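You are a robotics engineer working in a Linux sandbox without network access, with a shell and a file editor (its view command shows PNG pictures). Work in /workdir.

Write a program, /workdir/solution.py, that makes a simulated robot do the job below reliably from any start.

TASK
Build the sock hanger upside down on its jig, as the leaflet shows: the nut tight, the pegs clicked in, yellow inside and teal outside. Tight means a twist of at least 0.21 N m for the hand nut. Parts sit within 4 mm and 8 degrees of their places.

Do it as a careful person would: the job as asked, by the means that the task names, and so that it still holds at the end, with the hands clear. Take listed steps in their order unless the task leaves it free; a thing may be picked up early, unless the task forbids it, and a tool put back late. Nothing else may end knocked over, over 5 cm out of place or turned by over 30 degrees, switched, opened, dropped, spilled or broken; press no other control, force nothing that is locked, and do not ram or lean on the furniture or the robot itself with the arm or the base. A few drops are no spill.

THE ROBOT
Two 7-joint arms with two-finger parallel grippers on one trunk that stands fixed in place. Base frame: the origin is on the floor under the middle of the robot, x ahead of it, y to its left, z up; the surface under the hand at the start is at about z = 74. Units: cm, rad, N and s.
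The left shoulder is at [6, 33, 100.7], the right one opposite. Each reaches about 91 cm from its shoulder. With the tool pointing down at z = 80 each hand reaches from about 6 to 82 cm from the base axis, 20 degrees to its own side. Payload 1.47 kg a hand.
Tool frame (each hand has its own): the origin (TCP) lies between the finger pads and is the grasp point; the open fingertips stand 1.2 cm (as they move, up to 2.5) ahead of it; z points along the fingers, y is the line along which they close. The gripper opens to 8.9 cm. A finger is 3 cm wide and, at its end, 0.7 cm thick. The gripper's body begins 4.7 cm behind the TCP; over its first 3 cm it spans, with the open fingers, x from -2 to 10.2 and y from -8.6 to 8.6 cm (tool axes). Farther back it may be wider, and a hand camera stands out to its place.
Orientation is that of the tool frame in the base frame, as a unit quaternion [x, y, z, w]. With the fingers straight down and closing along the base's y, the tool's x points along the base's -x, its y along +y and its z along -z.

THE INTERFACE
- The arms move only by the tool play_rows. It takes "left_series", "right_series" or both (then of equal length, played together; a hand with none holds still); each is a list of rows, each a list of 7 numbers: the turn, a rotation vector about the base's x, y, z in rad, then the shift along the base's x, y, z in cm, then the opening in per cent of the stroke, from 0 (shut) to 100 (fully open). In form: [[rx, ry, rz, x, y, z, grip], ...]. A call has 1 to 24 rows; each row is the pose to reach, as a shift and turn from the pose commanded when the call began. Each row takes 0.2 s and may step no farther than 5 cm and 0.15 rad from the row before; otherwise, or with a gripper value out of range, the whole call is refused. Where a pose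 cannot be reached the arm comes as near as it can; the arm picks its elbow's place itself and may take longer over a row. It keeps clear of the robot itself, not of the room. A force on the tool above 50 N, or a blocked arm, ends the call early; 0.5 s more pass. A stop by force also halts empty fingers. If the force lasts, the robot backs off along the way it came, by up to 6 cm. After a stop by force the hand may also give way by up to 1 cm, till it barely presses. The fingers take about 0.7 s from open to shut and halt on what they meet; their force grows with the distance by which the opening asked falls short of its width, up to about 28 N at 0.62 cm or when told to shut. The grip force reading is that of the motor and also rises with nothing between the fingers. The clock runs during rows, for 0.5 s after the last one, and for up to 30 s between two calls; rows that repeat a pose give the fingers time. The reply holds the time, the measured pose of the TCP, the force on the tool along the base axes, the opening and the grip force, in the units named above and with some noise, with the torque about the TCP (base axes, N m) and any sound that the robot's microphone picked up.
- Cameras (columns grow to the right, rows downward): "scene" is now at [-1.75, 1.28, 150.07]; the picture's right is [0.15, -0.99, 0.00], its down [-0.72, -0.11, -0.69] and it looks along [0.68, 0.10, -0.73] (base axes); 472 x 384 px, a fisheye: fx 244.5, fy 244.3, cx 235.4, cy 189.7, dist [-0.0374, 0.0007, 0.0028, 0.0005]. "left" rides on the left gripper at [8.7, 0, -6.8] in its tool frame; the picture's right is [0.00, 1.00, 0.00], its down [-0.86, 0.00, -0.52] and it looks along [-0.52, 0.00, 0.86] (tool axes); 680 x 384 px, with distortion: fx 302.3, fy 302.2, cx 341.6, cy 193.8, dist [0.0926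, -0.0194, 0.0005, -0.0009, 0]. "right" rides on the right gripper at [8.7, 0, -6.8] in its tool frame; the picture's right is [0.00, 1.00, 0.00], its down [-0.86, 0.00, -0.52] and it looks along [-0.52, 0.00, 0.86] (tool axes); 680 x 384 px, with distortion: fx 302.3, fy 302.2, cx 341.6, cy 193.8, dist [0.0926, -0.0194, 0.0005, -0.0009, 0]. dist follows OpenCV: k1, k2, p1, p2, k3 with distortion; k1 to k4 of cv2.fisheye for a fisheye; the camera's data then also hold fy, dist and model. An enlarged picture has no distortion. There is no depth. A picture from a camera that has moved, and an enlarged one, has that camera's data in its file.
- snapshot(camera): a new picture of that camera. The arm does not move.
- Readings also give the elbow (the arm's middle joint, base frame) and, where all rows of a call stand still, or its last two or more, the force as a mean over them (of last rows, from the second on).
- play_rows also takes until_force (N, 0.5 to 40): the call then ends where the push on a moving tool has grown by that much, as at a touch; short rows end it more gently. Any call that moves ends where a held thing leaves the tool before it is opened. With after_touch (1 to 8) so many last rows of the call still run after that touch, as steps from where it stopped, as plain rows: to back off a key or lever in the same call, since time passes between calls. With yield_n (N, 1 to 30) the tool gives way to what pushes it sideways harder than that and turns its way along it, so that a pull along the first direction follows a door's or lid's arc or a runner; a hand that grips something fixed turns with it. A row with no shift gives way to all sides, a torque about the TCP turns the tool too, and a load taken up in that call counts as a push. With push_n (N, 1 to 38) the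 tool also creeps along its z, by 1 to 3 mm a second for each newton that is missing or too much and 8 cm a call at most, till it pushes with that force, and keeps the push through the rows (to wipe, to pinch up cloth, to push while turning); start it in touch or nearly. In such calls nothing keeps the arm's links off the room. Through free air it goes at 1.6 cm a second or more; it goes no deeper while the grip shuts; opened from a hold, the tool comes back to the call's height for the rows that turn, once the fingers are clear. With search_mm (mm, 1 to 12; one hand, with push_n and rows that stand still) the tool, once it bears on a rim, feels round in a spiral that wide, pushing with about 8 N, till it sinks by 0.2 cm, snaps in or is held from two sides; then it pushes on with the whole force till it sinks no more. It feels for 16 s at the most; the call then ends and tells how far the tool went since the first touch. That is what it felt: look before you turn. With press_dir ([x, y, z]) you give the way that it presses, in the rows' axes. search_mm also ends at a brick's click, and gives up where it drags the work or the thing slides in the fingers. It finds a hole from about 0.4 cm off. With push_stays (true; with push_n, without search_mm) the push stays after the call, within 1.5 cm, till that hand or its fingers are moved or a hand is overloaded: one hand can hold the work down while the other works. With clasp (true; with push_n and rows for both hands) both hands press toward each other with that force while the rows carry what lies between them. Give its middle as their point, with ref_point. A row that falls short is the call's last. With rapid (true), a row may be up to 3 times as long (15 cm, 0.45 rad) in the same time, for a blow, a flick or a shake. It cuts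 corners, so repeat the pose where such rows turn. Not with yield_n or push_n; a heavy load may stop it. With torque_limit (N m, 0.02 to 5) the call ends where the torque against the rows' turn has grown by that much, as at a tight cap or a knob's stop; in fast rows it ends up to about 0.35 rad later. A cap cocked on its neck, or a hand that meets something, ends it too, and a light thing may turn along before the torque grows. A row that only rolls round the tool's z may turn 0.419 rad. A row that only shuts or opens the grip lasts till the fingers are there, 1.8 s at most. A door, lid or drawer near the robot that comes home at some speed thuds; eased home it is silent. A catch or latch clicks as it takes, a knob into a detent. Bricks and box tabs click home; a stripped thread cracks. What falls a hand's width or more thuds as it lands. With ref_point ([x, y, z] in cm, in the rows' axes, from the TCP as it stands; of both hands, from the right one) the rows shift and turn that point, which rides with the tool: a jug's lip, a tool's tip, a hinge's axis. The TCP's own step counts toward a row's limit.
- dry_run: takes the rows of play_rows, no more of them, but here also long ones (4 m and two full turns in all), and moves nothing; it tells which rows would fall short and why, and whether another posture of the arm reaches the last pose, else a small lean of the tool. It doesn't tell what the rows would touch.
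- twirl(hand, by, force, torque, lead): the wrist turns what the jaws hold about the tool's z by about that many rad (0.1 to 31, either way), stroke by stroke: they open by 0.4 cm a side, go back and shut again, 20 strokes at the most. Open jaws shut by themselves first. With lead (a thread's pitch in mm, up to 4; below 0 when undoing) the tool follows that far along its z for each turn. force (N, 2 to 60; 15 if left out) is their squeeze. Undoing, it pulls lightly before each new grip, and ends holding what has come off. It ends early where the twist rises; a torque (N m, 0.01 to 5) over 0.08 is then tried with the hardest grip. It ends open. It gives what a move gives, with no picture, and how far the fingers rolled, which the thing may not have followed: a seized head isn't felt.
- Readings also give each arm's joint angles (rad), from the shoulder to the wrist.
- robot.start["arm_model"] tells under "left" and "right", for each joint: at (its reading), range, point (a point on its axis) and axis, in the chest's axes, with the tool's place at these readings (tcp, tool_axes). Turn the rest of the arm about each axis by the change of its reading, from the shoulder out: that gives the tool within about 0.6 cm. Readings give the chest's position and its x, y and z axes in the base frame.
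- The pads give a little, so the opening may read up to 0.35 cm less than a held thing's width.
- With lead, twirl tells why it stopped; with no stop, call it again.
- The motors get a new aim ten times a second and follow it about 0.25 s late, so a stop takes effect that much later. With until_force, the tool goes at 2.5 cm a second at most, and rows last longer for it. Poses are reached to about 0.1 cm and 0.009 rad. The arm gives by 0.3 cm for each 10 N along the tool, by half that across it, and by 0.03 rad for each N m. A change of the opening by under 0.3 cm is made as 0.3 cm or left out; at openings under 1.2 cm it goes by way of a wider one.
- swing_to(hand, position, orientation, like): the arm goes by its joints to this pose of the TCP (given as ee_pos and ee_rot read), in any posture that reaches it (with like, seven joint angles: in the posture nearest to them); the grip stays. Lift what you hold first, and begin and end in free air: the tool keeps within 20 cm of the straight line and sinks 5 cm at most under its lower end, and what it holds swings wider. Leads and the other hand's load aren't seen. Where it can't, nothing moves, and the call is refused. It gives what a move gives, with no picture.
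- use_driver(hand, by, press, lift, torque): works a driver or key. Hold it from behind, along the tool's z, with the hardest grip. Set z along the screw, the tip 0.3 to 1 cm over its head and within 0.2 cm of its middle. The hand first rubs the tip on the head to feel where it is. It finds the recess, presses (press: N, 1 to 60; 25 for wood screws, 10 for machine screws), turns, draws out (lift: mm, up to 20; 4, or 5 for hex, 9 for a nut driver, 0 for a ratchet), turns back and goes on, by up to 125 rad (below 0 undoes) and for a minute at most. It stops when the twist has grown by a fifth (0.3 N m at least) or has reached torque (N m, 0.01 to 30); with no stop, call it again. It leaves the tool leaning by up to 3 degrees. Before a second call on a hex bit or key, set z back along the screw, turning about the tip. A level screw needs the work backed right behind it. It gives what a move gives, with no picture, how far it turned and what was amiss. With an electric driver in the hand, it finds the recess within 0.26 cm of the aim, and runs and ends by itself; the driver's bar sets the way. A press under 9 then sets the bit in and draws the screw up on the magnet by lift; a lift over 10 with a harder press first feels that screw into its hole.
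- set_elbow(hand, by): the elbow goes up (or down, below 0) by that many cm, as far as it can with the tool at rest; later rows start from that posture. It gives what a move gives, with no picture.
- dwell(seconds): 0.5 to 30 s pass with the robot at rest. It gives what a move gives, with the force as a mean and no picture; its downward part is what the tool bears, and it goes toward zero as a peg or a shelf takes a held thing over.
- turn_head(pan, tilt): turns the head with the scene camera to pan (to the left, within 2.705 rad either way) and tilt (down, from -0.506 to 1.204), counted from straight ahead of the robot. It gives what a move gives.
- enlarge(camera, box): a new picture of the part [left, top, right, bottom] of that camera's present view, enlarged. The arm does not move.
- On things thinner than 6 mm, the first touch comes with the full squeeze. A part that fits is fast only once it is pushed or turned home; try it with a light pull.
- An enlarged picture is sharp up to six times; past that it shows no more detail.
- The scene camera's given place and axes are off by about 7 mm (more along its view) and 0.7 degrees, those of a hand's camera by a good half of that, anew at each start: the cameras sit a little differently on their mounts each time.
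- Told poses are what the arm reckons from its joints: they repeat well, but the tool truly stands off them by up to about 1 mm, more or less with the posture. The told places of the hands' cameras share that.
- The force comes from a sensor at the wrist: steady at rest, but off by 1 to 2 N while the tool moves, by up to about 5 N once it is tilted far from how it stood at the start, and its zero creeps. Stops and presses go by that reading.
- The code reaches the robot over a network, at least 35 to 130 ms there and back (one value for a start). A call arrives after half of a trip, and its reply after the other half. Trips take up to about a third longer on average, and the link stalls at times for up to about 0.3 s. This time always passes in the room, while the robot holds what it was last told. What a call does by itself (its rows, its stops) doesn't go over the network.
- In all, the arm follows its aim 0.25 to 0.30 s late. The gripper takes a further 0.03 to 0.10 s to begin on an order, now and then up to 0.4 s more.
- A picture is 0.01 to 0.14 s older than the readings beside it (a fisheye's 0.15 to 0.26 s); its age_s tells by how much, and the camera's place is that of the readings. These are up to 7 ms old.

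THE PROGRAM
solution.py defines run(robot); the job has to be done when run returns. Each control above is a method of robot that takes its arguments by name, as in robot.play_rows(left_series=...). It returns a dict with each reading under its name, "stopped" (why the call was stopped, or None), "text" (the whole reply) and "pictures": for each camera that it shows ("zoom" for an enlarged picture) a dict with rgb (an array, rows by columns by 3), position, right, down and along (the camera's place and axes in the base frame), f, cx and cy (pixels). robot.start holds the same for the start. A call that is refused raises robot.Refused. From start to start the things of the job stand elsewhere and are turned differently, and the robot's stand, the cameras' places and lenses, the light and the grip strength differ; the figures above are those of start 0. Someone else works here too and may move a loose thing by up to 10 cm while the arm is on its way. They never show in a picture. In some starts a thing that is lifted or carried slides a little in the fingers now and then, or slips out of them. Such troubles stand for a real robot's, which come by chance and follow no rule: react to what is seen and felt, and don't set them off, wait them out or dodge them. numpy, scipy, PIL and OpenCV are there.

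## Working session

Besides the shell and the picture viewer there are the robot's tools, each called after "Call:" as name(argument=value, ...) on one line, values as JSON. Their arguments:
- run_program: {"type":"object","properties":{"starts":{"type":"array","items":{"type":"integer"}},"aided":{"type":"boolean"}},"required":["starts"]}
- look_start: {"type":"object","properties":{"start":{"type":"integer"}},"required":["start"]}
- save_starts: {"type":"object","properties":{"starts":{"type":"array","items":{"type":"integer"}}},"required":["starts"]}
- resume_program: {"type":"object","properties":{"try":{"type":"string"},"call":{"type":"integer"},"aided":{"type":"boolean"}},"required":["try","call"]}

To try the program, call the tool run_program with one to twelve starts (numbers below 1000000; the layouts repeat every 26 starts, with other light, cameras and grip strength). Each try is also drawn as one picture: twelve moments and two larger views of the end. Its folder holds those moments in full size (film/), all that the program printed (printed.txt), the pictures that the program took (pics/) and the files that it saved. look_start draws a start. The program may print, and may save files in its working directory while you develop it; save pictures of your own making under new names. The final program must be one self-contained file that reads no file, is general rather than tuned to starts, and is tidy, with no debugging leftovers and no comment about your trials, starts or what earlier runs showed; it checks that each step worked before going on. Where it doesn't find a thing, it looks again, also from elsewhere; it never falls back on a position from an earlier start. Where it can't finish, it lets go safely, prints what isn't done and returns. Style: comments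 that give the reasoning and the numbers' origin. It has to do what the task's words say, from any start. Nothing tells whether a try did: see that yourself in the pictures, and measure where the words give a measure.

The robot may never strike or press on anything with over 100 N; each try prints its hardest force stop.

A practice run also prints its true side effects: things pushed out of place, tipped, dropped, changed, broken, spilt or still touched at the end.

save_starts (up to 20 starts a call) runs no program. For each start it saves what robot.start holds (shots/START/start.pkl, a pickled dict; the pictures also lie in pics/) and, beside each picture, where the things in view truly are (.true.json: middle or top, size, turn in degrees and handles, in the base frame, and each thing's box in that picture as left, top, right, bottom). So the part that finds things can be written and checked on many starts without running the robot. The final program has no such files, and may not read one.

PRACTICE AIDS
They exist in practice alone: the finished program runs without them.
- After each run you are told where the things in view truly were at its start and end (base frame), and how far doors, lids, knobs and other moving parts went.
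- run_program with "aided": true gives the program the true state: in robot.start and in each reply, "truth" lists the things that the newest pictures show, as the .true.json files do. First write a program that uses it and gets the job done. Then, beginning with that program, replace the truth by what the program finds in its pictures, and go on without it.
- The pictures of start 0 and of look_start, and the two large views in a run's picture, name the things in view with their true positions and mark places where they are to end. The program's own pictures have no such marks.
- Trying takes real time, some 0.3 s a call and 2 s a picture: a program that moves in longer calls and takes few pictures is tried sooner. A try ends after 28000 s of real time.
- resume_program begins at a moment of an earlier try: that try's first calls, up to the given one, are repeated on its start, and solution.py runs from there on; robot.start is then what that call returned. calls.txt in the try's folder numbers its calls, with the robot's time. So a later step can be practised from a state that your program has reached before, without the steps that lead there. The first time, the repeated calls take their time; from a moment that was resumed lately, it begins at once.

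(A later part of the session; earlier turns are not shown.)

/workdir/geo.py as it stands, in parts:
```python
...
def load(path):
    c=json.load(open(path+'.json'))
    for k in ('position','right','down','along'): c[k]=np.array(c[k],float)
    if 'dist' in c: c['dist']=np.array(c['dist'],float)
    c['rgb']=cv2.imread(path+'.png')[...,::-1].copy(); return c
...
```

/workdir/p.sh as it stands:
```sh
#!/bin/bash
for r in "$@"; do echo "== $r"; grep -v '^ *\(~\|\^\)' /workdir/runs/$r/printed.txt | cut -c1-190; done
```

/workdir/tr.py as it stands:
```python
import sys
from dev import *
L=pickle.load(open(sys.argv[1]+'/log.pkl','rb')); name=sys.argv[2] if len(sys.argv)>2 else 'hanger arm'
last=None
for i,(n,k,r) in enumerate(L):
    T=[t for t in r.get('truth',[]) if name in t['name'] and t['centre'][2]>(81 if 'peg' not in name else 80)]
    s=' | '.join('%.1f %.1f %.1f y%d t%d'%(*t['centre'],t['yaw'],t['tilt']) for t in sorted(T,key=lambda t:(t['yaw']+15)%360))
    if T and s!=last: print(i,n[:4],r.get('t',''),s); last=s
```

Call:
resume_program(try="019_start1", call=207, aided=true)

```text
start 1: the program ran to its end; ended at 905 s after 348 calls; force stops 0; side effects: none; picture: runs/022_start1/film.png
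truly, at the start (base frame, cm): hanger arm middle [33.1, 18.4, 74.7], turned -118.0 degrees; hanger arm middle [68.1, 25.6, 74.7], turned 115.0 degrees; hanger arm middle [38.5, 37.1, 74.7], turned 39.0 degrees; hanger arm middle [48.5, 18.8, 74.7], turned 116.0 degrees; hanger arm middle [65.9, -16.5, 74.7], turned -86.0 degrees; hanger arm middle [47.8, 34.0, 74.7], turned 101.0 degrees; locking disc middle [56.5, -28.2, 74.8], turned 112.0 degrees; hand nut middle [62.4, -38.7, 74.7], turned -105.0 degrees; yellow swivel peg middle [33.4, -21.0, 78.3], turned -97.0 degrees; yellow swivel peg middle [32.8, -25.4, 78.3], turned -97.0 degrees; yellow swivel peg middle [32.3, -29.9, 78.3], turned -97.0 degrees; yellow swivel peg middle [37.6, -21.5, 78.3], turned -97.0 degrees; yellow swivel peg middle [37.0, -25.9, 78.3], turned -97.0 degrees; yellow swivel peg middle [36.4, -30.4, 78.3], turned -97.0 degrees; teal swivel peg middle [41.7, -22.0, 78.3], turned -97.0 degrees; teal swivel peg middle [41.2, -26.5, 78.3], turned -97.0 degrees
truly, at the end (base frame, cm): hanger arm middle [38.4, -5.7, 82.4], turned -150.0 degrees; hanger arm middle [38.1, 2.9, 82.4], turned 154.0 degrees; hanger arm middle [53.7, -5.5, 82.4], turned -30.0 degrees; hanger arm middle [45.5, 7.7, 82.4], turned 94.0 degrees; hanger arm middle [46.1, -10.0, 82.4], turned -90.0 degrees; hanger arm middle [53.4, 3.6, 82.4], turned 33.0 degrees; locking disc middle [46.1, -1.2, 83.9], turned 143.0 degrees; hand nut middle [46.0, -1.1, 85.4], turned -74.0 degrees; yellow swivel peg middle [38.7, -5.5, 85.9], turned -149.0 degrees; yellow swivel peg middle [53.2, 3.4, 85.9], turned -148.0 degrees; yellow swivel peg middle [46.1, -9.6, 85.9], turned -89.0 degrees; yellow swivel peg middle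 [38.4, 2.7, 85.9], turned -29.0 degrees; yellow swivel peg middle [53.4, -5.3, 85.9], turned -29.0 degrees; teal swivel peg middle [58.2, 6.7, 85.9], turned -148.0 degrees; teal swivel peg middle [58.6, -8.3, 85.9], turned -30.0 degrees; teal swivel peg middle [33.5, -8.5, 85.9], turned -149.0 degrees
.02 -0.11]  
  push 0.08 [-0.7 -1.   3.2] [-0.03 -0.04]  
  push 0.12 [-0.2 -0.2 -0.4] [0.03 0.02]  
 swing [ 1.1  2.3  2.8 -1.3 -1.5 -1.1]
 straightened [-0.4 -0.1 -0.1] None
 after True [45.96 -1.1 ] 31.5 sag -0.03
@ 491 teal peg cpu 9
pick teal peg right [ 40.6  -30.94  78.35] -97.0 lean 0.00 open 2.9 cost 0.0 seat 3 t 800.8
 hold [-0.07  0.    0.04] [-0.004 -0.02   0.001] [1.] True 1.2
 hold2 [-0.1   0.01  0.01] [-0.002 -0.005  0.001] [1.]
 socket [-0.02  0.   -0.  ] [1. 1.]
 aim [ 0.08  0.19 -0.04] [ 0.007 -0.005 -0.007] hub [45.98 -0.98] 31.6 sag -0.06
 down 0.74 [ 0.7 -0.2  0.3] None
  push 0.69 [-1.2 -2.2  5.5] [0.05 0.04]  
  push 0.64 [-1.7 -2.8  7.7] [-0.02  0.02]  
  push 0.63 [-3.4 -3.2 11.1] [0.01 0.02]  
  push 0.63 [-1.2 -1.5  3.7] [ 0.01 -0.02]  
  push 0.63 [-0.4  0.2  3. ] [0.02 0.03]  
  push 0.64 [0.7 0.2 0.8] [-0.07  0.04]  
 search 0.48 [ 0.24 -0.73  8.19] [-0.25, 0.05, -0.13] 
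  push 0.49 [-1.  -1.  15.5] [-0.08  0.06]  
  push 0.37 [-3.7 -2.  22.7] [-0.04  0.09]  
  push -0.07 [-3.9  0.1 21.2] [-0.02  0.04] snap 
  push -0.08 [-0.2  3.   8. ] [-0.   -0.05]  
  push -0.08 [2.6 2.2 3.6] [ 0.02 -0.05]  
  push -0.08 [3.  2.4 1.7] [-0.   -0.09]  
  push -0.05 [3.1 1.2 0.7] [-0.06 -0.06]  
 swing [ 0.7  1.8  2.1 -1.5 -0.7 -1.5]
 straightened [3.6 1.7 0.4] None
 after True [45.93 -0.99] 31.4 sag -0.11
@ 521 teal peg cpu 10
pick teal peg right [ 45.34 -26.96  78.35] -95.7 lean 0.00 open 2.9 cost 0.0 seat 1 t 857.8
 hold [ 0.   -0.   -0.05] [ 0.002 -0.012 -0.001] [1.] True 1.2
 hold2 [-0.05 -0.    0.  ] [ 0.002 -0.002 -0.   ] [1.]
 socket [ 0.01  0.   -0.  ] [1. 1.]
 aim [-0.38 -0.12  0.15] [0.    0.002 0.031] hub [45.96 -1.07] 33.1 sag 0.02
 down 0.55 [0.7 0.  0.3] None
  push 0.55 [-0.3  1.5  3.6] [-0.04  0.06]  
  push 0.45 [-1.4  0.7  6.6] [0.01 0.08]  
  push 0.43 [-1.1  1.7  7.4] [-0.02  0.04]  
  push 0.42 [-1.8  1.7  8.6] [-0.02  0.08]  
  push 0.40 [-1.9  2.2  9.7] [-0.02  0.06]  
  push 0.28 [-2.3  1.9 13.4] [-0.01  0.02]  
  push 0.23 [-3.3  0.7 17.6] [0.01 0.03]  
  push 0.14 [-4.1 -0.6 22.1] [0.08 0.09]  
  push -0.25 [-3.2  1.2 21.4] [0.05 0.04] snap 
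  push -0.25 [ 0.1  5.7 11.8] [0.04 0.02]  
  push -0.25 [1.8 7.6 6. ] [-0.08 -0.05]  
  push -0.24 [1.2 6.4 3.8] [-0.04 -0.05]  
  push -0.25 [-0.1  6.1  2.8] [-0.09 -0.04]  
  push -0.24 [-1.   4.3  2.5] [ 0.02 -0.07]  
  push -0.24 [0.3 5.  0.8] [-0.02 -0.08]  
 swing [ 0.4  1.5  3.5 -0.4 -0.9 -1.8]
 straightened [-0.6  3.9  1.8] None
 after True [45.97 -1.05] 32.6 sag -0.03
```

```bash
cd /workdir; ./p.sh 022_start1 | grep -v 'hold\|push' | cut -c1-150; python3 tr.py runs/022_start1 | sed 's/ 82.4//g; s/ t0//g' | cut -c1-150 | awk 'NR%4==0' | head -40; python3 - <<'E'
import pickle
L=pickle.load(open('/workdir/runs/022_start1/log.pkl','rb'))
for t in L[-1][2]['truth']: print(t['name'],t['centre'],t['yaw'],t['tilt'])
E
```

```text
== 022_start1
@ 208 yellow peg cpu 0
pick yellow peg right [ 37.52 -21.49  78.35] -97.2 lean 0.00 open 2.9 cost 0.0 seat 4 t 376.3
 socket [-0.08  0.13 -0.  ] [1. 1.]
 aim [ 0.04 -0.02 -0.07] [ 0.003  0.002 -0.017] hub [45.83 -1.19] 28.3 sag -0.13
 down 0.81 [ 0.3 -0.1 -0.5] None
 search 0.51 [ 0.47 -0.47  7.73] [-0.15, -0.15, -0.19] 
 swing [ 0.   0.   0.   0.6  0.  -0.7]
 after True [45.91 -1.27] 29.2 sag -0.13
@ 238 yellow peg cpu 1
pick yellow peg right [ 33.35 -20.97  78.35] -97.2 lean 0.00 open 2.9 cost 0.0 seat 3 t 429.4
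 socket [ 0.01 -0.    0.  ] [1. 1.]
 aim [0.24 0.15 0.12] [ 0.002 -0.003  0.019] hub [45.87 -1.09] 30.3 sag -0.05
 down 0.69 [ 0.5 -0.4  0.5] None
 search 0.29 [ 0.8  -0.65  7.82] [-0.21, -0.02, -0.17] 
 swing [ 0.   0.   0.   1.1 -1.6 -0.8]
 after True [45.78 -1.14] 32.8 sag -0.06
@ 262 yellow peg cpu 2
pick yellow peg right [ 36.97 -25.94  78.35] -97.1 lean 0.00 open 2.9 cost 0.0 seat 2 t 477.2
 socket [0.06 0.03 0.  ] [1. 1.]
 aim [-0.08  0.04  0.07] [-0.003  0.001  0.01 ] hub [45.77 -1.14] 32.5 sag 0.02
 down 0.63 [ 0.7  0.  -0.1] None
 swing [ 1.1  1.2  1.7 -1.7 -1.1 -1.3]
 straightened [ 2.9 -3.   2.3] None
 after True [45.79 -1.07] 32.9 sag 0.00
@ 288 yellow peg cpu 3
pick yellow peg right [ 32.82 -25.42  78.35] -97.3 lean 0.00 open 2.9 cost 0.0 seat 1 t 513.0
 socket [-0.01 -0.01 -0.  ] [1. 1.]
 aim [ 0.06  0.17 -0.03] [ 0.005 -0.004  0.004] hub [45.87 -1.03] 33.1 sag -0.01
 down 0.79 [0.3 0.2 0. ] None
 search 0.59 [ 0.88 -0.04  7.82] [-0.11, 0.17, -0.05] 
 swing [ 1.   1.7  3.3 -1.2 -1.  -1.1]
 straightened [-0.6  2.2  0. ] None
 after True [45.91 -1.09] 32.8 sag 0.06
@ 324 yellow peg cpu 4
pick yellow peg right [ 36.39 -30.42  78.35] -97.1 lean 0.00 open 2.9 cost 0.0 seat 5 t 576.7
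 socket [ 0.05 -0.04  0.  ] [1. 1.]
 aim [ 0.04 -0.04 -0.07] [0.005 0.01  0.002] hub [45.92 -1.07] 32.8 sag 0.02
 down 0.64 [ 0.6 -0.1 -0.2] None
 swing [ 0.7  2.1  3.7 -0.9 -0.7 -0.9]
 after True [45.75 -1.04] 32.6 sag 0.13
@ 350 yellow peg cpu 5
pick yellow peg right [ 32.25 -29.87  78.35] -97.1 lean 0.00 open 2.9 cost 0.0 seat 0 t 611.0
 socket [-0.    0.01 -0.  ] [1. 1.]
 aim [ 0.16  0.12 -0.05] [0.005 0.002 0.01 ] hub [45.82 -0.98] 32.6 sag 0.06
 down 0.73 [0.8 0.2 0.1] None
 swing [ 0.9  2.2  3.7 -0.9 -0.9 -1.6]
 after True [45.83 -1.  ] 32.7 sag 0.05
@ 377 teal peg cpu 6
pick teal peg right [ 45.85 -22.54  78.35] -97.1 lean 0.00 open 2.9 cost 0.0 seat 4 t 648.6
 socket [ 0.08 -0.   -0.  ] [1. 1.]
 aim [-0.04  0.02  0.18] [ 0.006 -0.002 -0.001] hub [45.82 -0.92] 32.6 sag 0.14
 down 0.53 [ 0.5  0.  -0.4] None
 swing [ 1.2  2.   3.  -1.3 -1.2 -2.2]
 straightened [ 0.5 -0.6  0.3] None
 after True [45.85 -0.92] 33.1 sag 0.13
@ 404 teal peg cpu 7
pick teal peg right [ 41.71 -21.89  78.35] -97.2 lean 0.00 open 2.9 cost 0.0 seat 0 t 682.0
 socket [-0.01  0.   -0.  ] [1. 1.]
 aim [ 0.23  0.04 -0.1 ] [-0.004 -0.005 -0.001] hub [45.92 -1.03] 33.1 sag 0.03
 down 0.72 [ 0.6  0.1 -0.3] None
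 swing [ 1.2  2.2  3.  -1.3 -1.2 -2.1]
 straightened [ 0.8  0.2 -0.1] None
 after True [45.89 -1.  ] 32.1 sag 0.03
@ 435 teal peg cpu 8
pick teal peg right [ 41.14 -26.52  78.35] -97.2 lean 0.00 open 2.9 cost 0.0 seat 5 t 724.8
 socket [ 0.02 -0.   -0.  ] [1. 1.]
 aim [-0.01  0.09  0.1 ] [-0.001  0.002 -0.002] hub [45.85 -1.01] 32.3 sag 0.13
 down 0.57 [ 0.9 -0.2  0.2] None
 swing [ 1.3  2.6  3.  -1.3 -1.3 -2. ]
 straightened [ 0.6 -0.5  0.1] None
 after True [45.8 -1. ] 33.3 sag 0.16
@ 465 teal peg cpu 8
pick teal peg right [ 44.76 -31.44  78.35] -97.4 lean 0.00 open 2.9 cost 0.0 seat 2 t 764.1
 socket [-0.02 -0.   -0.  ] [1. 1.]
 aim [ 0.09 -0.13 -0.06] [-0.003  0.002  0.001] hub [45.93 -1.12] 33.4 sag 0.02
 down 0.75 [ 0.6 -0.4 -0.7] None
 swing [ 1.1  2.3  2.8 -1.3 -1.5 -1.1]
 straightened [-0.4 -0.1 -0.1] None
 after True [45.96 -1.1 ] 31.5 sag -0.03
@ 491 teal peg cpu 9
pick teal peg right [ 40.6  -30.94  78.35] -97.0 lean 0.00 open 2.9 cost 0.0 seat 3 t 800.8
 socket [-0.02  0.   -0.  ] [1. 1.]
 aim [ 0.08  0.19 -0.04] [ 0.007 -0.005 -0.007] hub [45.98 -0.98] 31.6 sag -0.06
 down 0.74 [ 0.7 -0.2  0.3] None
 search 0.48 [ 0.24 -0.73  8.19] [-0.25, 0.05, -0.13] 
 swing [ 0.7  1.8  2.1 -1.5 -0.7 -1.5]
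 straightened [3.6 1.7 0.4] None
 after True [45.93 -0.99] 31.4 sag -0.11
@ 521 teal peg cpu 10
pick teal peg right [ 45.34 -26.96  78.35] -95.7 lean 0.00 open 2.9 cost 0.0 seat 1 t 857.8
 socket [ 0.01  0.   -0.  ] [1. 1.]
 aim [-0.38 -0.12  0.15] [0.    0.002 0.031] hub [45.96 -1.07] 33.1 sag 0.02
 down 0.55 [0.7 0.  0.3] None
 swing [ 0.4  1.5  3.5 -0.4 -0.9 -1.8]
 straightened [-0.6  3.9  1.8] None
 after True [45.97 -1.05] 32.6 sag -0.03
14 play 390.9 53.7 3.2 y29 | 46.0 7.8 y90 | 38.3 3.5 y150 | 38.2 -5.4 y-150 | 45.8 -9.9 y-90 | 53.3 -5.8 y-33
21 play 415.6 53.6 3.3 y31 | 45.9 7.7 y91 | 38.3 3.2 y152 | 38.4 -5.7 y-148 | 45.7 -10.0 y-92 | 53.5 -5.7 y-32
27 play 422.9 53.7 3.2 y30 | 46.0 7.7 y90 | 38.4 3.3 y150 | 38.3 -5.6 y-149 | 45.6 -10.0 y-93 | 53.4 -5.9 y-33
46 play 447.6 53.6 3.3 y30 | 45.9 7.7 y91 | 38.3 3.2 y151 | 38.3 -5.7 y-148 | 45.7 -10.0 y-92 | 53.5 -5.7 y-32
51 play 469.8 53.3 3.8 y34 | 45.3 7.8 y94 | 37.9 2.8 y155 | 38.3 -5.7 y-149 | 46.1 -9.9 y-89 | 53.6 -5.2 y-29
67 play 492.8 53.3 3.9 y34 | 45.3 7.8 y95 | 37.9 2.8 y156 | 38.3 -5.6 y-149 | 46.2 -9.8 y-88 | 53.7 -5.1 y-28
76 play 503.8 53.2 4.0 y34 | 45.2 7.8 y95 | 37.8 2.7 y157 | 38.4 -5.7 y-148 | 46.3 -9.9 y-88 | 53.7 -5.1 y-28
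95 play 530.5 53.3 4.0 y34 | 45.2 7.9 y95 | 37.9 2.8 y157 | 38.4 -5.6 y-148 | 46.3 -9.8 y-88 | 53.8 -5.0 y-28
103 play 556.4 53.2 4.1 y35 | 45.2 7.9 y95 | 37.8 2.8 y157 | 38.5 -5.7 y-148 | 46.4 -9.8 y-88 | 53.8 -4.9 y-28
110 play 565.0 53.1 4.0 y35 | 45.0 7.7 y96 | 37.8 2.5 y158 | 38.5 -5.9 y-147 | 46.4 -9.9 y-87 | 53.8 -5.0 y-27
114 play 569.6 53.4 3.7 y34 | 45.3 7.6 y95 | 38.0 2.6 y156 | 38.5 -5.8 y-149 | 46.4 -10.0 y-88 | 53.8 -5.3 y-28
134 play 597.7 53.3 3.8 y34 | 45.3 7.7 y96 | 37.9 2.7 y156 | 38.5 -5.8 y-148 | 46.4 -9.9 y-88 | 53.8 -5.2 y-28
139 play 603.8 53.3 3.9 y34 | 45.2 7.8 y95 | 37.9 2.8 y156 | 38.3 -5.6 y-149 | 46.2 -9.9 y-89 | 53.6 -5.2 y-29
158 play 631.0 53.3 3.9 y34 | 45.3 7.8 y95 | 37.9 2.8 y156 | 38.4 -5.6 y-149 | 46.3 -9.8 y-88 | 53.7 -5.1 y-29
182 play 662.3 53.3 3.9 y34 | 45.3 7.8 y95 | 37.9 2.8 y156 | 38.4 -5.6 y-149 | 46.2 -9.8 y-89 | 53.7 -5.2 y-29
192 play 674.6 53.3 3.8 y34 | 45.4 7.8 y94 | 37.9 3.0 y155 | 38.3 -5.5 y-150 | 46.0 -9.8 y-90 | 53.6 -5.3 y-30
210 play 699.4 53.4 3.9 y35 | 45.4 7.8 y95 | 38.0 2.8 y156 | 38.5 -5.7 y-149 | 46.3 -9.8 y-89 | 53.8 -5.2 y-29
224 play 716.5 53.3 3.9 y34 | 45.3 7.8 y95 | 37.9 2.8 y156 | 38.4 -5.7 y-149 | 46.3 -9.9 y-89 | 53.7 -5.2 y-29
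242 play 742.0 53.3 3.8 y34 | 45.4 7.8 y94 | 38.0 2.9 y155 | 38.3 -5.6 y-149 | 46.1 -9.9 y-89 | 53.7 -5.3 y-30
250 play 751.8 53.4 3.6 y33 | 45.5 7.7 y94 | 38.0 2.9 y155 | 38.3 -5.6 y-150 | 46.0 -10.0 y-90 | 53.6 -5.5 y-30
254 play 756.7 53.3 3.8 y34 | 45.3 7.8 y95 | 37.9 2.8 y155 | 38.3 -5.6 y-149 | 46.1 -9.9 y-89 | 53.6 -5.3 y-30
271 play 781.7 53.3 4.0 y35 | 45.3 7.8 y96 | 37.9 2.7 y157 | 38.5 -5.8 y-148 | 46.4 -9.9 y-88 | 53.8 -5.1 y-28
280 play 792.7 53.3 4.0 y35 | 45.3 7.7 y96 | 38.0 2.6 y157 | 38.6 -5.8 y-148 | 46.5 -9.9 y-88 | 53.9 -5.1 y-28
299 play 818.5 53.5 3.8 y33 | 45.6 7.9 y94 | 38.1 3.0 y155 | 38.5 -5.4 y-150 | 46.2 -9.8 y-90 | 53.8 -5.3 y-30
306 play 843.0 53.4 3.6 y33 | 45.6 7.7 y93 | 38.0 3.0 y154 | 38.3 -5.4 y-151 | 45.9 -9.9 y-91 | 53.6 -5.5 y-31
310 play 847.9 53.3 3.7 y33 | 45.4 7.7 y94 | 37.9 2.9 y155 | 38.2 -5.5 y-151 | 46.0 -9.9 y-90 | 53.6 -5.4 y-30
334 play 882.7 53.3 3.7 y34 | 45.3 7.7 y94 | 37.9 2.9 y155 | 38.3 -5.7 y-149 | 46.1 -9.9 y-90 | 53.6 -5.3 y-30
339 play 888.8 53.3 3.7 y34 | 45.3 7.6 y95 | 38.0 2.8 y155 | 38.4 -5.7 y-149 | 46.1 -10.0 y-90 | 53.7 -5.4 y-30
344 play 895.3 53.4 3.6 y33 | 45.5 7.7 y94 | 38.1 2.9 y154 | 38.4 -5.7 y-150 | 46.1 -10.0 y-90 | 53.7 -5.5 y-30
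hanger arm [38.4, -5.7, 82.4] -150.0 0
hanger arm [38.1, 2.9, 82.4] 154.0 0
hanger arm [53.7, -5.5, 82.4] -30.0 0
hanger arm [45.5, 7.7, 82.4] 94.0 0
hanger arm [46.1, -10.0, 82.4] -90.0 0
hanger arm [53.4, 3.6, 82.4] 33.0 0
locking disc [46.1, -1.2, 83.9] 143.0 0
hand nut [46.0, -1.1, 85.4] -74.0 0
yellow swivel peg [38.7, -5.5, 85.9] -149.0 0
yellow swivel peg [45.6, 7.3, 85.9] -88.0 0
yellow swivel peg [53.2, 3.4, 85.9] -148.0 0
yellow swivel peg [38.4, 2.7, 85.9] -29.0 0
yellow swivel peg [53.4, -5.3, 85.9] -29.0 0
teal swivel peg [58.2, 6.7, 85.9] -148.0 0
teal swivel peg [58.6, -8.3, 85.9] -30.0 0
teal swivel peg [33.5, -8.5, 85.9] -149.0 1
```

View /workdir/runs/022_start1/film.png

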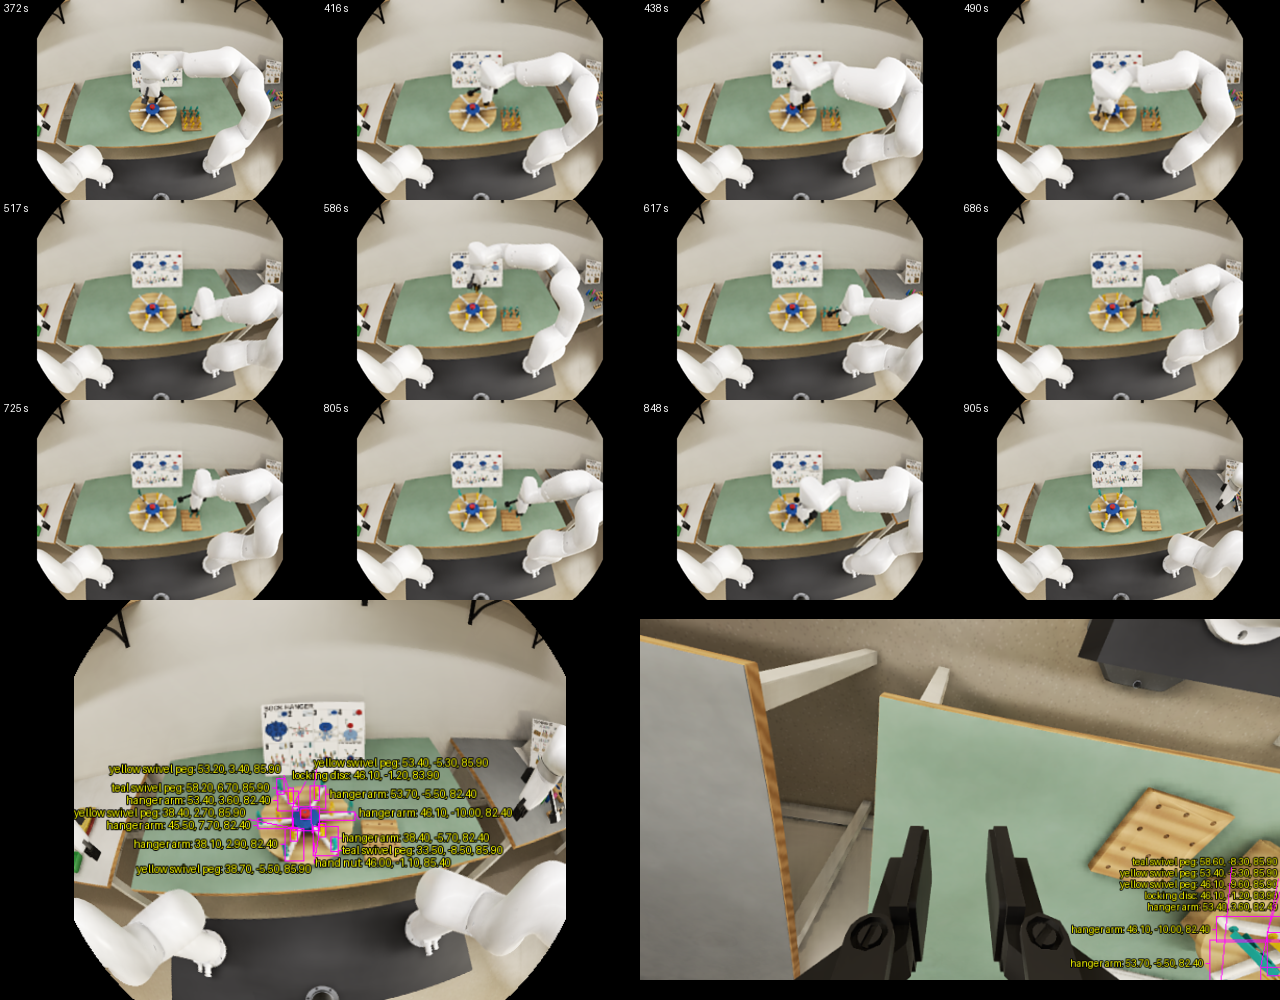

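```bash
cd /workdir && ls -l --time-style=full-iso runs/01[6-9]*/solution.py runs/01[6-9]*/printed.txt runs/02*/printed.txt runs/02*/solution.py | awk '{print $7,$9}' | cut -c1-8,19-; ls -l --time-style=full-iso runs/019_start1/pics | awk '{print $7,$9}' | sed -n '2,8p;$p'| cut -c1-8,19-; ./p.sh 022_start1 | grep 'push\|down\|search' | head -64 | cut -c1-70 | paste - - | column -t -s$'\t'; tail -2 runs/019_start1/calls.txt
```

```text
10:49:27 runs/016_start0/printed.txt
10:46:11 runs/016_start0/solution.py
10:51:06 runs/016_start1/printed.txt
10:46:11 runs/016_start1/solution.py
11:01:00 runs/017_start0/printed.txt
10:58:20 runs/017_start0/solution.py
11:13:36 runs/018_start0/printed.txt
11:04:25 runs/018_start0/solution.py
11:13:01 runs/018_start1/printed.txt
11:04:24 runs/018_start1/solution.py
12:04:36 runs/019_start1/printed.txt
11:18:21 runs/019_start1/solution.py
12:45:17 runs/019_start3/printed.txt
11:18:21 runs/019_start3/solution.py
13:23:40 runs/020_start1/printed.txt
12:59:02 runs/020_start1/solution.py
13:29:42 runs/021_start1/printed.txt
13:29:42 runs/021_start1/solution.py
14:43:09 runs/022_start1/printed.txt
14:12:41 runs/022_start1/solution.py
00:00:00 000_left.json
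00:00:00 000_left.png
00:00:00 000_right.json
00:00:00 000_right.png
00:00:00 000_scene.json
00:00:00 000_scene.png
00:00:00 007_scene.json
00:00:00 323_right.png
280 656.8 s play_rows
281 658.2 s play_rowsbash: column: command not found
```

```bash
cd /workdir && ls && wc -l src/* && cat build.sh res.sh && cat src/a_head.py src/b_view.py
```

```text
__pycache__
base.py
build.sh
c2.py
c3.py
c4.py
c5.py
cal1.py
dev.py
ed.py
evb.py
ex1.py
ex2.py
ex3.py
ex4.py
ex5.py
ex6.py
ex7.py
exlib.py
feas.py
fg.py
geo.py
lay.py
lay2.py
lib.py
mock.py
mont.py
my
p.sh
pics
rec.py
res.sh
runs
shots
solution.py
src
start0
sum.py
sw.py
t.py
t2.py
t3.py
tools_show.py
top.py
tr.py
why.py
  128 src/a_head.py
  194 src/b_view.py
  275 src/c_hand.py
  113 src/d_parts.py
   71 src/e_jig.py
  156 src/f_spot.py
  155 src/g_bench.py
  193 src/h_plan.py
  415 src/i_job.py
 1700 total
#!/bin/bash
# usage: build.sh [extra dev file ...]
cd /workdir; cat src/[a-m]_*.py "$@" > solution.py; cat src/[a-m]_*.py > lib.py; python3 -m py_compile solution.py
#!/bin/bash
# usage: res.sh RUNDIR CALL  -> dev build that resumes there
cd /workdir; python3 -c "
import pickle,sys
print('\n_STATE='+repr(pickle.load(open('runs/$1/states.pkl','rb'))[$2]))" > my/state.py && shift 2 && ./build.sh my/state.py "$@" rec.py
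"""Builds the sock hanger upside down on its jig: six arms, the locking disc, the hand nut, the yellow and the teal pegs.

Lengths are cm, angles rad, forces N; poses are 4x4 matrices in the base frame unless a name says otherwise.
The hanger's arms are called bars here, to tell them from the robot's arms.
"""
import copy
import functools
import itertools
from collections import namedtuple

import cv2
import numpy as np
from scipy.ndimage import gaussian_filter1d, map_coordinates
from scipy.spatial.transform import Rotation

# ---------------------------------------------------------------- sizes of the kit, measured in its pictures and by touch
TABLE = 74.0
JIG_TOP, JIG_RADIUS, JIG_THICK = 81.68, 15.5, 1.35
JIG_LEG = (11.2, 9.95, 1.55)                         # half its length, how far it stands to the side, half its thickness
HUB_RADIUS = 4.68                                    # of the jig's opening; the hub lies flush in it and can spin
PIN_CIRCLE, PIN_HEIGHT = 2.7, 1.25
RIB_END, RIB_HEIGHT = 4.6, 1.0
STUD_HEIGHT = 4.65
# A bar's frame: origin on its upper face over the pin's hole, x toward the sockets.
BAR_FROM, BAR_TO, BAR_WIDTH, BAR_HEIGHT = -0.65, 13.05, 1.2, 1.4
SOCKET = {'yellow': 5.8, 'teal': 11.8}
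PIN_HOLE_RADIUS, SOCKET_RADIUS, RING_RADIUS = 0.385, 0.3, 0.52
# The disc's and the nut's frames: origin in the middle of the upper face.
DISC_RADIUS, DISC_PLATE, DISC_HEIGHT, BOSS_RADIUS, DISC_BORE = 4.4, 0.4, 1.6, 1.5, 0.55
NUT_RADIUS, NUT_WIDTH, NUT_HEIGHT, NUT_BORE = 1.57, 3.3, 1.4, 0.52       # the radius is the mean, the width is over its lobes
# A peg's frame: origin at the stem's tip, z up the peg, x across its two levers.
PEG_HEIGHT, PEG_THICK, PEG_PLUG = 7.3, 1.2, 0.8
PEG_IN_RACK = TABLE + 0.7
RACK_PITCH, RACK_SIZE = (4.5, 4.2), (12.8, 15.8, 1.5)
# The leaflet's frame: origin in the middle of its front foot, x toward its back.
LEAFLET_WIDTH, LEAFLET_HEIGHT, LEAFLET_SETBACK, LEAFLET_DEPTH = 42.0, 26.6, 14.1, 19.0

# ---------------------------------------------------------------- the robot, from its description and its arm model
STROKE = 8.9
UPPER_ARM, FOREARM, WRIST_OFFSET, WRIST_TO_TCP = 29.77, 35.12, 7.6, 24.68
FINGERS_DOWN = np.diag([-1.0, 1.0, -1.0, 1.0])
CAMERA_MOUNT = np.array([[0, -0.8559, -0.5171, 8.7], [1, 0, 0, 0], [0, -0.5171, 0.8559, -6.84], [0, 0, 0, 1]])
UP = np.array([0.0, 0.0, 1.0])


class Trouble(Exception):
    """A step did not work out; the caller tidies up, looks again and tries anew."""


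# ---------------------------------------------------------------- poses
def shift(x=0.0, y=0.0, z=0.0):
    pose = np.eye(4)
    pose[:3, 3] = x, y, z
    return pose


def turn(x=0.0, y=0.0, z=0.0):
    pose = np.eye(4)
    pose[:3, :3] = Rotation.from_rotvec([x, y, z]).as_matrix()
    return pose


def nudge(six):
    """A small change of pose: a shift, then a turn."""
    return shift(*six[:3]) @ turn(*six[3:6])


def shifts(offsets):
    poses = np.tile(np.eye(4), (len(offsets), 1, 1))
    poses[:, :3, 3] = offsets
    return poses


def turns(vectors):
    poses = np.tile(np.eye(4), (len(vectors), 1, 1))
    poses[:, :3, :3] = Rotation.from_rotvec(vectors).as_matrix()
    return poses


def inverse(pose):
    return np.linalg.inv(pose)


def carry(pose, points):
    """Points given in a pose's frame, in the frame that the pose is given in; takes stacks of poses too."""
    return np.asarray(points, float) @ np.swapaxes(pose[..., :3, :3], -1, -2) + pose[..., None, :3, 3]


def unit(vectors):
    return vectors / np.maximum(np.linalg.norm(vectors, axis=-1, keepdims=True), 1e-9)


def heading(pose):
    return np.arctan2(pose[1, 0], pose[0, 0])


def turn_between(start, end):
    return Rotation.from_matrix(end[:3, :3] @ start[:3, :3].T).as_rotvec()


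def distance(a, b):
    return float(np.linalg.norm(a[:3, 3] - b[:3, 3]))


def near(a, b, shift_within, turn_within):
    return distance(a, b) < shift_within and np.linalg.norm(turn_between(a, b)) < turn_within


def spokes(count):
    angles = np.arange(count) * 2 * np.pi / count
    return np.stack([np.cos(angles), np.sin(angles), np.zeros(count)], 1)


def grid(*axes):
    return np.array(list(itertools.product(*axes)), float)


def sheet(middle, half, cell):
    """A level square of points round middle: x grows with the row, y with the column."""
    steps = cell * np.arange(-round(half / cell), round(half / cell) + 1)
    return np.asarray(middle, float) + np.stack(np.meshgrid(steps, steps, [0.0], indexing='ij'), -1)[:, :, 0]


def line(start, end, spacing=1.0):
    start, end = np.asarray(start, float), np.asarray(end, float)
    return np.linspace(start, end, int(np.ceil(np.linalg.norm(end - start) / spacing)) + 1)


# ---------------------------------------------------------------- pictures
class View:
    """A picture and the camera that took it; a hand's picture also keeps the tool's pose."""

    def __init__(self, picture, tool=None, mount=None, opening=STROKE):
        self.rgb = np.asarray(picture['rgb'], np.float32)
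        self.logs = np.moveaxis(np.log(self.rgb + 10), -1, 0).copy()
        self.channels = {}
        self.focal = np.array([picture['f'], picture.get('fy', picture['f'])], float)
        self.centre = np.array([picture['cx'], picture['cy']], float)
        self.fisheye = picture.get('model') == 'fisheye'
        self.dist = np.array(picture.get('dist', np.zeros(5)), float)
        self.pose = np.eye(4)
        self.pose[:3, :3] = Rotation.from_matrix(np.column_stack([picture[k] for k in ('right', 'down', 'along')])).as_matrix()
        self.pose[:3, 3] = picture['position']
        self.tool, self.hidden = None, np.zeros(self.rgb.shape[:2], np.float32)
        if tool is not None:
            # The camera's axes are told to more digits than the tool's, and they ride with it.
            self.tool = self.pose @ inverse(CAMERA_MOUNT)
            self.tool[:3, 3] = tool[:3, 3]
            self.pose = self.tool @ mount
            self.hidden = self.cover([carry(self.tool, piece) for piece in finger_pieces(opening)])

    @property
    def eye(self):
        return self.pose[:3, 3]

    def project(self, points, camera=None):
        """Pixels of points; far outside the picture for what lies behind or beside the lens."""
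        camera = self.pose if camera is None else camera
        local = (np.asarray(points, float) - camera[:3, 3]) @ camera[:3, :3]
        flat = local[..., :2] / np.maximum(local[..., 2:], 1e-3)
        square = np.maximum((flat ** 2).sum(-1, keepdims=True), 1e-12)
        if self.fisheye:
            angle = np.arctan(np.sqrt(square))
            bent = flat * angle * np.polyval([*self.dist[::-1], 1.0], angle ** 2) / np.sqrt(square)
        else:
            k1, k2, p1, p2, k3 = self.dist
            square = np.minimum(square, 3.0)         # the lens polynomial folds back beyond the picture's corners
            x, y = flat[..., :1], flat[..., 1:]
            bent = flat * (1 + k1 * square + k2 * square ** 2 + k3 * square ** 3) + np.concatenate(
                [2 * p1 * x * y + p2 * (square + 2 * x * x), p1 * (square + 2 * y * y) + 2 * p2 * x * y], -1)
        return np.where(local[..., 2:] > 0.1, bent * self.focal + self.centre, -1e4)

    def inside(self, pixels, border=1.0):
        height, width = self.rgb.shape[:2]
        return ((pixels >= border) & (pixels <= [width - 1 - border, height - 1 - border])).all(-1)

    def shows(self, points):
        """Which points are in the picture and not hidden."""
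        pixels = self.project(points)
        return self.inside(pixels, 2) & (self.sample(self.hidden, pixels) == 0)

    def cover(self, pieces):
        """A mask of the picture: 1 where these convex pieces lie, each given by its corners."""
        mask = np.zeros(self.rgb.shape[:2], np.float32)
        for piece in pieces:
            # Lines between all corners are drawn in short steps, since the lens bends them and some pass behind it.
            pairs = piece[np.array(list(itertools.combinations(range(len(piece)), 2)))] if len(piece) <= 8 else piece[:, None]
            points = np.linspace(pairs[:, 0], pairs[:, -1], 25 if len(piece) <= 8 else 1).reshape(-1, 3)
            pixels = self.project(points[(points - self.eye) @ self.pose[:3, 2] > 1.0])
            if len(pixels) > 2:
                cv2.fillConvexPoly(mask, cv2.convexHull(np.clip(pixels, -2e4, 2e4).round().astype(np.int32)), 1.0)
        return mask

    def behind(self, pieces, border=2):
        """The same picture, with what lies behind these pieces counted as hidden, as what is behind the fingers is."""
        view = copy.copy(self)
        view.hidden = np.maximum(self.hidden, cv2.dilate(self.cover(pieces), np.ones((2 * border + 1,) * 2)))
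        return view

    def tint(self, name):
        """From 0 to 1, how much each pixel has this colour; by ratios to green, which shade leaves alone."""
        red, green, blue = self.logs
        warm, cool = red - green, blue - green
        margins = {'blue': lambda: np.minimum(cool - 0.28, cool - warm - 0.7) / 0.2,
                   'red': lambda: (warm - 0.72) / 0.25,
                   'yellow': lambda: np.minimum(-cool - 1.1, 0.75 - warm) / 0.4,
                   'teal': lambda: np.minimum(-warm - 0.5, 0.25 - cool) / 0.25,
                   'wood': lambda: np.minimum(np.minimum(warm - 0.04, 0.7 - warm) / 0.06, np.minimum(-cool - 0.2, cool + 1.1) / 0.1),
                   'table': lambda: np.minimum(np.minimum(-warm - 0.04, warm + 0.5) / 0.08, (0.15 - cool) / 0.1)}
        if name not in self.channels:
            self.channels[name] = np.clip(0.5 + margins[name](), 0, 1)
        return self.channels[name]

    def mixed(self, mix):
        if mix not in self.channels:
            self.channels[mix] = self.rgb @ np.float32(mix)
        return self.channels[mix]

    @staticmethod
    def sample(channel, pixels):
        return map_coordinates(channel, [pixels[..., 1], pixels[..., 0]], order=1, mode='constant')

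    def read(self, channel, points):
        return self.sample(channel, self.project(points))

    def plan(self, channel, points):
        """A channel laid out on a level grid of points, and where the picture shows them."""
        pixels = self.project(points).astype(np.float32)
        shown = self.inside(pixels) & (cv2.remap(self.hidden, pixels, None, cv2.INTER_LINEAR) == 0)
        return cv2.remap(channel, pixels, None, cv2.INTER_LINEAR), shown


class Edge:
    """Sample points on an edge of a part; going outward over it, the given mix of red, green and blue rises."""

    def __init__(self, points, along, outward, mix):
        self.points = np.asarray(points, float)
        self.along = np.broadcast_to(along, self.points.shape)
        self.outward = np.broadcast_to(outward, self.points.shape)
        self.mix = tuple(mix)

    @classmethod
    def circle(cls, centre, radius, mix, count=48):
        rays = spokes(count)
        return cls(np.asarray(centre) + radius * rays, np.cross(UP, rays), rays, mix)

    @classmethod
    def straight(cls, start, end, outward, mix, spacing=0.2):
        return cls(line(start, end, spacing), unit(np.subtract(end, start, dtype=float)), outward, mix)

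    def only(self, keep):
        return Edge(self.points[keep], self.along[keep], self.outward[keep], self.mix)

    def moved(self, pose):
        return Edge(carry(pose, self.points), self.along @ pose[:3, :3].T, self.outward @ pose[:3, :3].T, self.mix)

    def find(self, view, pose, span, least=12.0):
        """Searches across the edge, span cm either way, for a step of at least so many grey levels.

        Gives the model points that have one, the pixels where it is, the normals there, and cm per pixel.
        """
        points = carry(pose, self.points)
        pixels = view.project(points)
        along = unit(view.project(carry(pose, self.points + 0.02 * self.along)) - pixels)
        normals = along[:, ::-1] * [1, -1]
        outward = view.project(carry(pose, self.points + 0.02 * self.outward)) - pixels
        normals = normals * np.sign((outward * normals).sum(1))[:, None]
        scale = np.linalg.norm(points - view.eye, axis=1) / view.focal[0]
        reach = max(3.0, span / np.median(scale)) if len(scale) else 3.0
        steps = np.arange(-reach - 2, reach + 2.01, 0.5)
        track = pixels[:, None] + normals[:, None] * steps[:, None]
        profile = view.sample(view.mixed(self.mix), np.clip(track, 0, np.array(view.rgb.shape[1::-1]) - 1))
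        slope = 8 * gaussian_filter1d(profile, 2.0, axis=1, order=1)          # about the height of a sharp step
        best = slope.argmax(1)
        rows, peak = np.arange(len(best)), np.clip(best, 1, len(steps) - 2)
        before, top, after = slope[rows, peak - 1], slope[rows, peak], slope[rows, peak + 1]
        offset = steps[peak] + 0.25 * (before - after) / np.minimum(before - 2 * top + after, -1e-6)
        found = pixels + normals * offset[:, None]
        good = view.shows(points) & view.inside(found, 2) & (top > least) & (abs(offset) < reach + 1)
        return self.points[good], found[good], normals[good], scale[good]


def solve(misses, values, spread, noise):
    """Robust Gauss-Newton. spread is each unknown's prior about zero; misses much larger than noise count for little."""
    values, count = np.array(values, float), len(spread)
    for _ in range(6):
        miss = misses(values)
        slopes = np.column_stack([(misses(values + 1e-4 * np.eye(count)[k]) - miss) / 1e-4 for k in range(count)])
        weights = 1 / (noise ** 2 + miss ** 2) / 6    # neighbouring samples share their errors, so six count as one
        prior = np.diag(1 / np.square(spread))
        values -= np.linalg.solve(slopes.T @ (slopes * weights[:, None]) + prior, slopes.T @ (weights * miss) + prior @ values)
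    return values


def fit(views, edges, pose, spread, spans, frame=None):
    """Moves a thing's pose till its edges lie on those in the pictures; edges(view, pose) lists what a view can show.

    spread is the shift and turn to be expected in the given frame, by default along the base's axes at the pose.
    Gives the pose, and for each kind of edge that is in view the share of its samples that lie on a step.
    """
    frame = shift(*pose[:3, 3]) if frame is None else frame
    local, six = inverse(frame) @ pose, np.zeros(6)
    for span in spans:
        seen, place = [], frame @ nudge(six) @ local
        for view in views:
            for index, edge in enumerate(edges(view, place)):
                seen.append((view, index, view.shows(carry(place, edge.points)).sum(), *edge.find(view, place, span)))
        if sum(len(item[3]) for item in seen) < 10:
            return pose, np.zeros(1)

        def misses(values):
            moved = frame @ nudge(values) @ local
            return [((view.project(carry(moved, points)) - found) * normals).sum(1) * scale
                    for view, _, _, points, found, normals, scale in seen]

        six = solve(lambda values: np.concatenate(misses(values)), six, np.maximum(spread, 1e-5), span / 4)
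    kinds = [item[1] for item in seen]
    wanted = np.bincount(kinds, [item[2] for item in seen])
    met = np.bincount(kinds, [(abs(miss) < max(span, 0.12)).sum() for miss in misses(six)])
    return frame @ nudge(six) @ local, (met / np.maximum(wanted, 1))[wanted >= min(8, wanted.max())]
```

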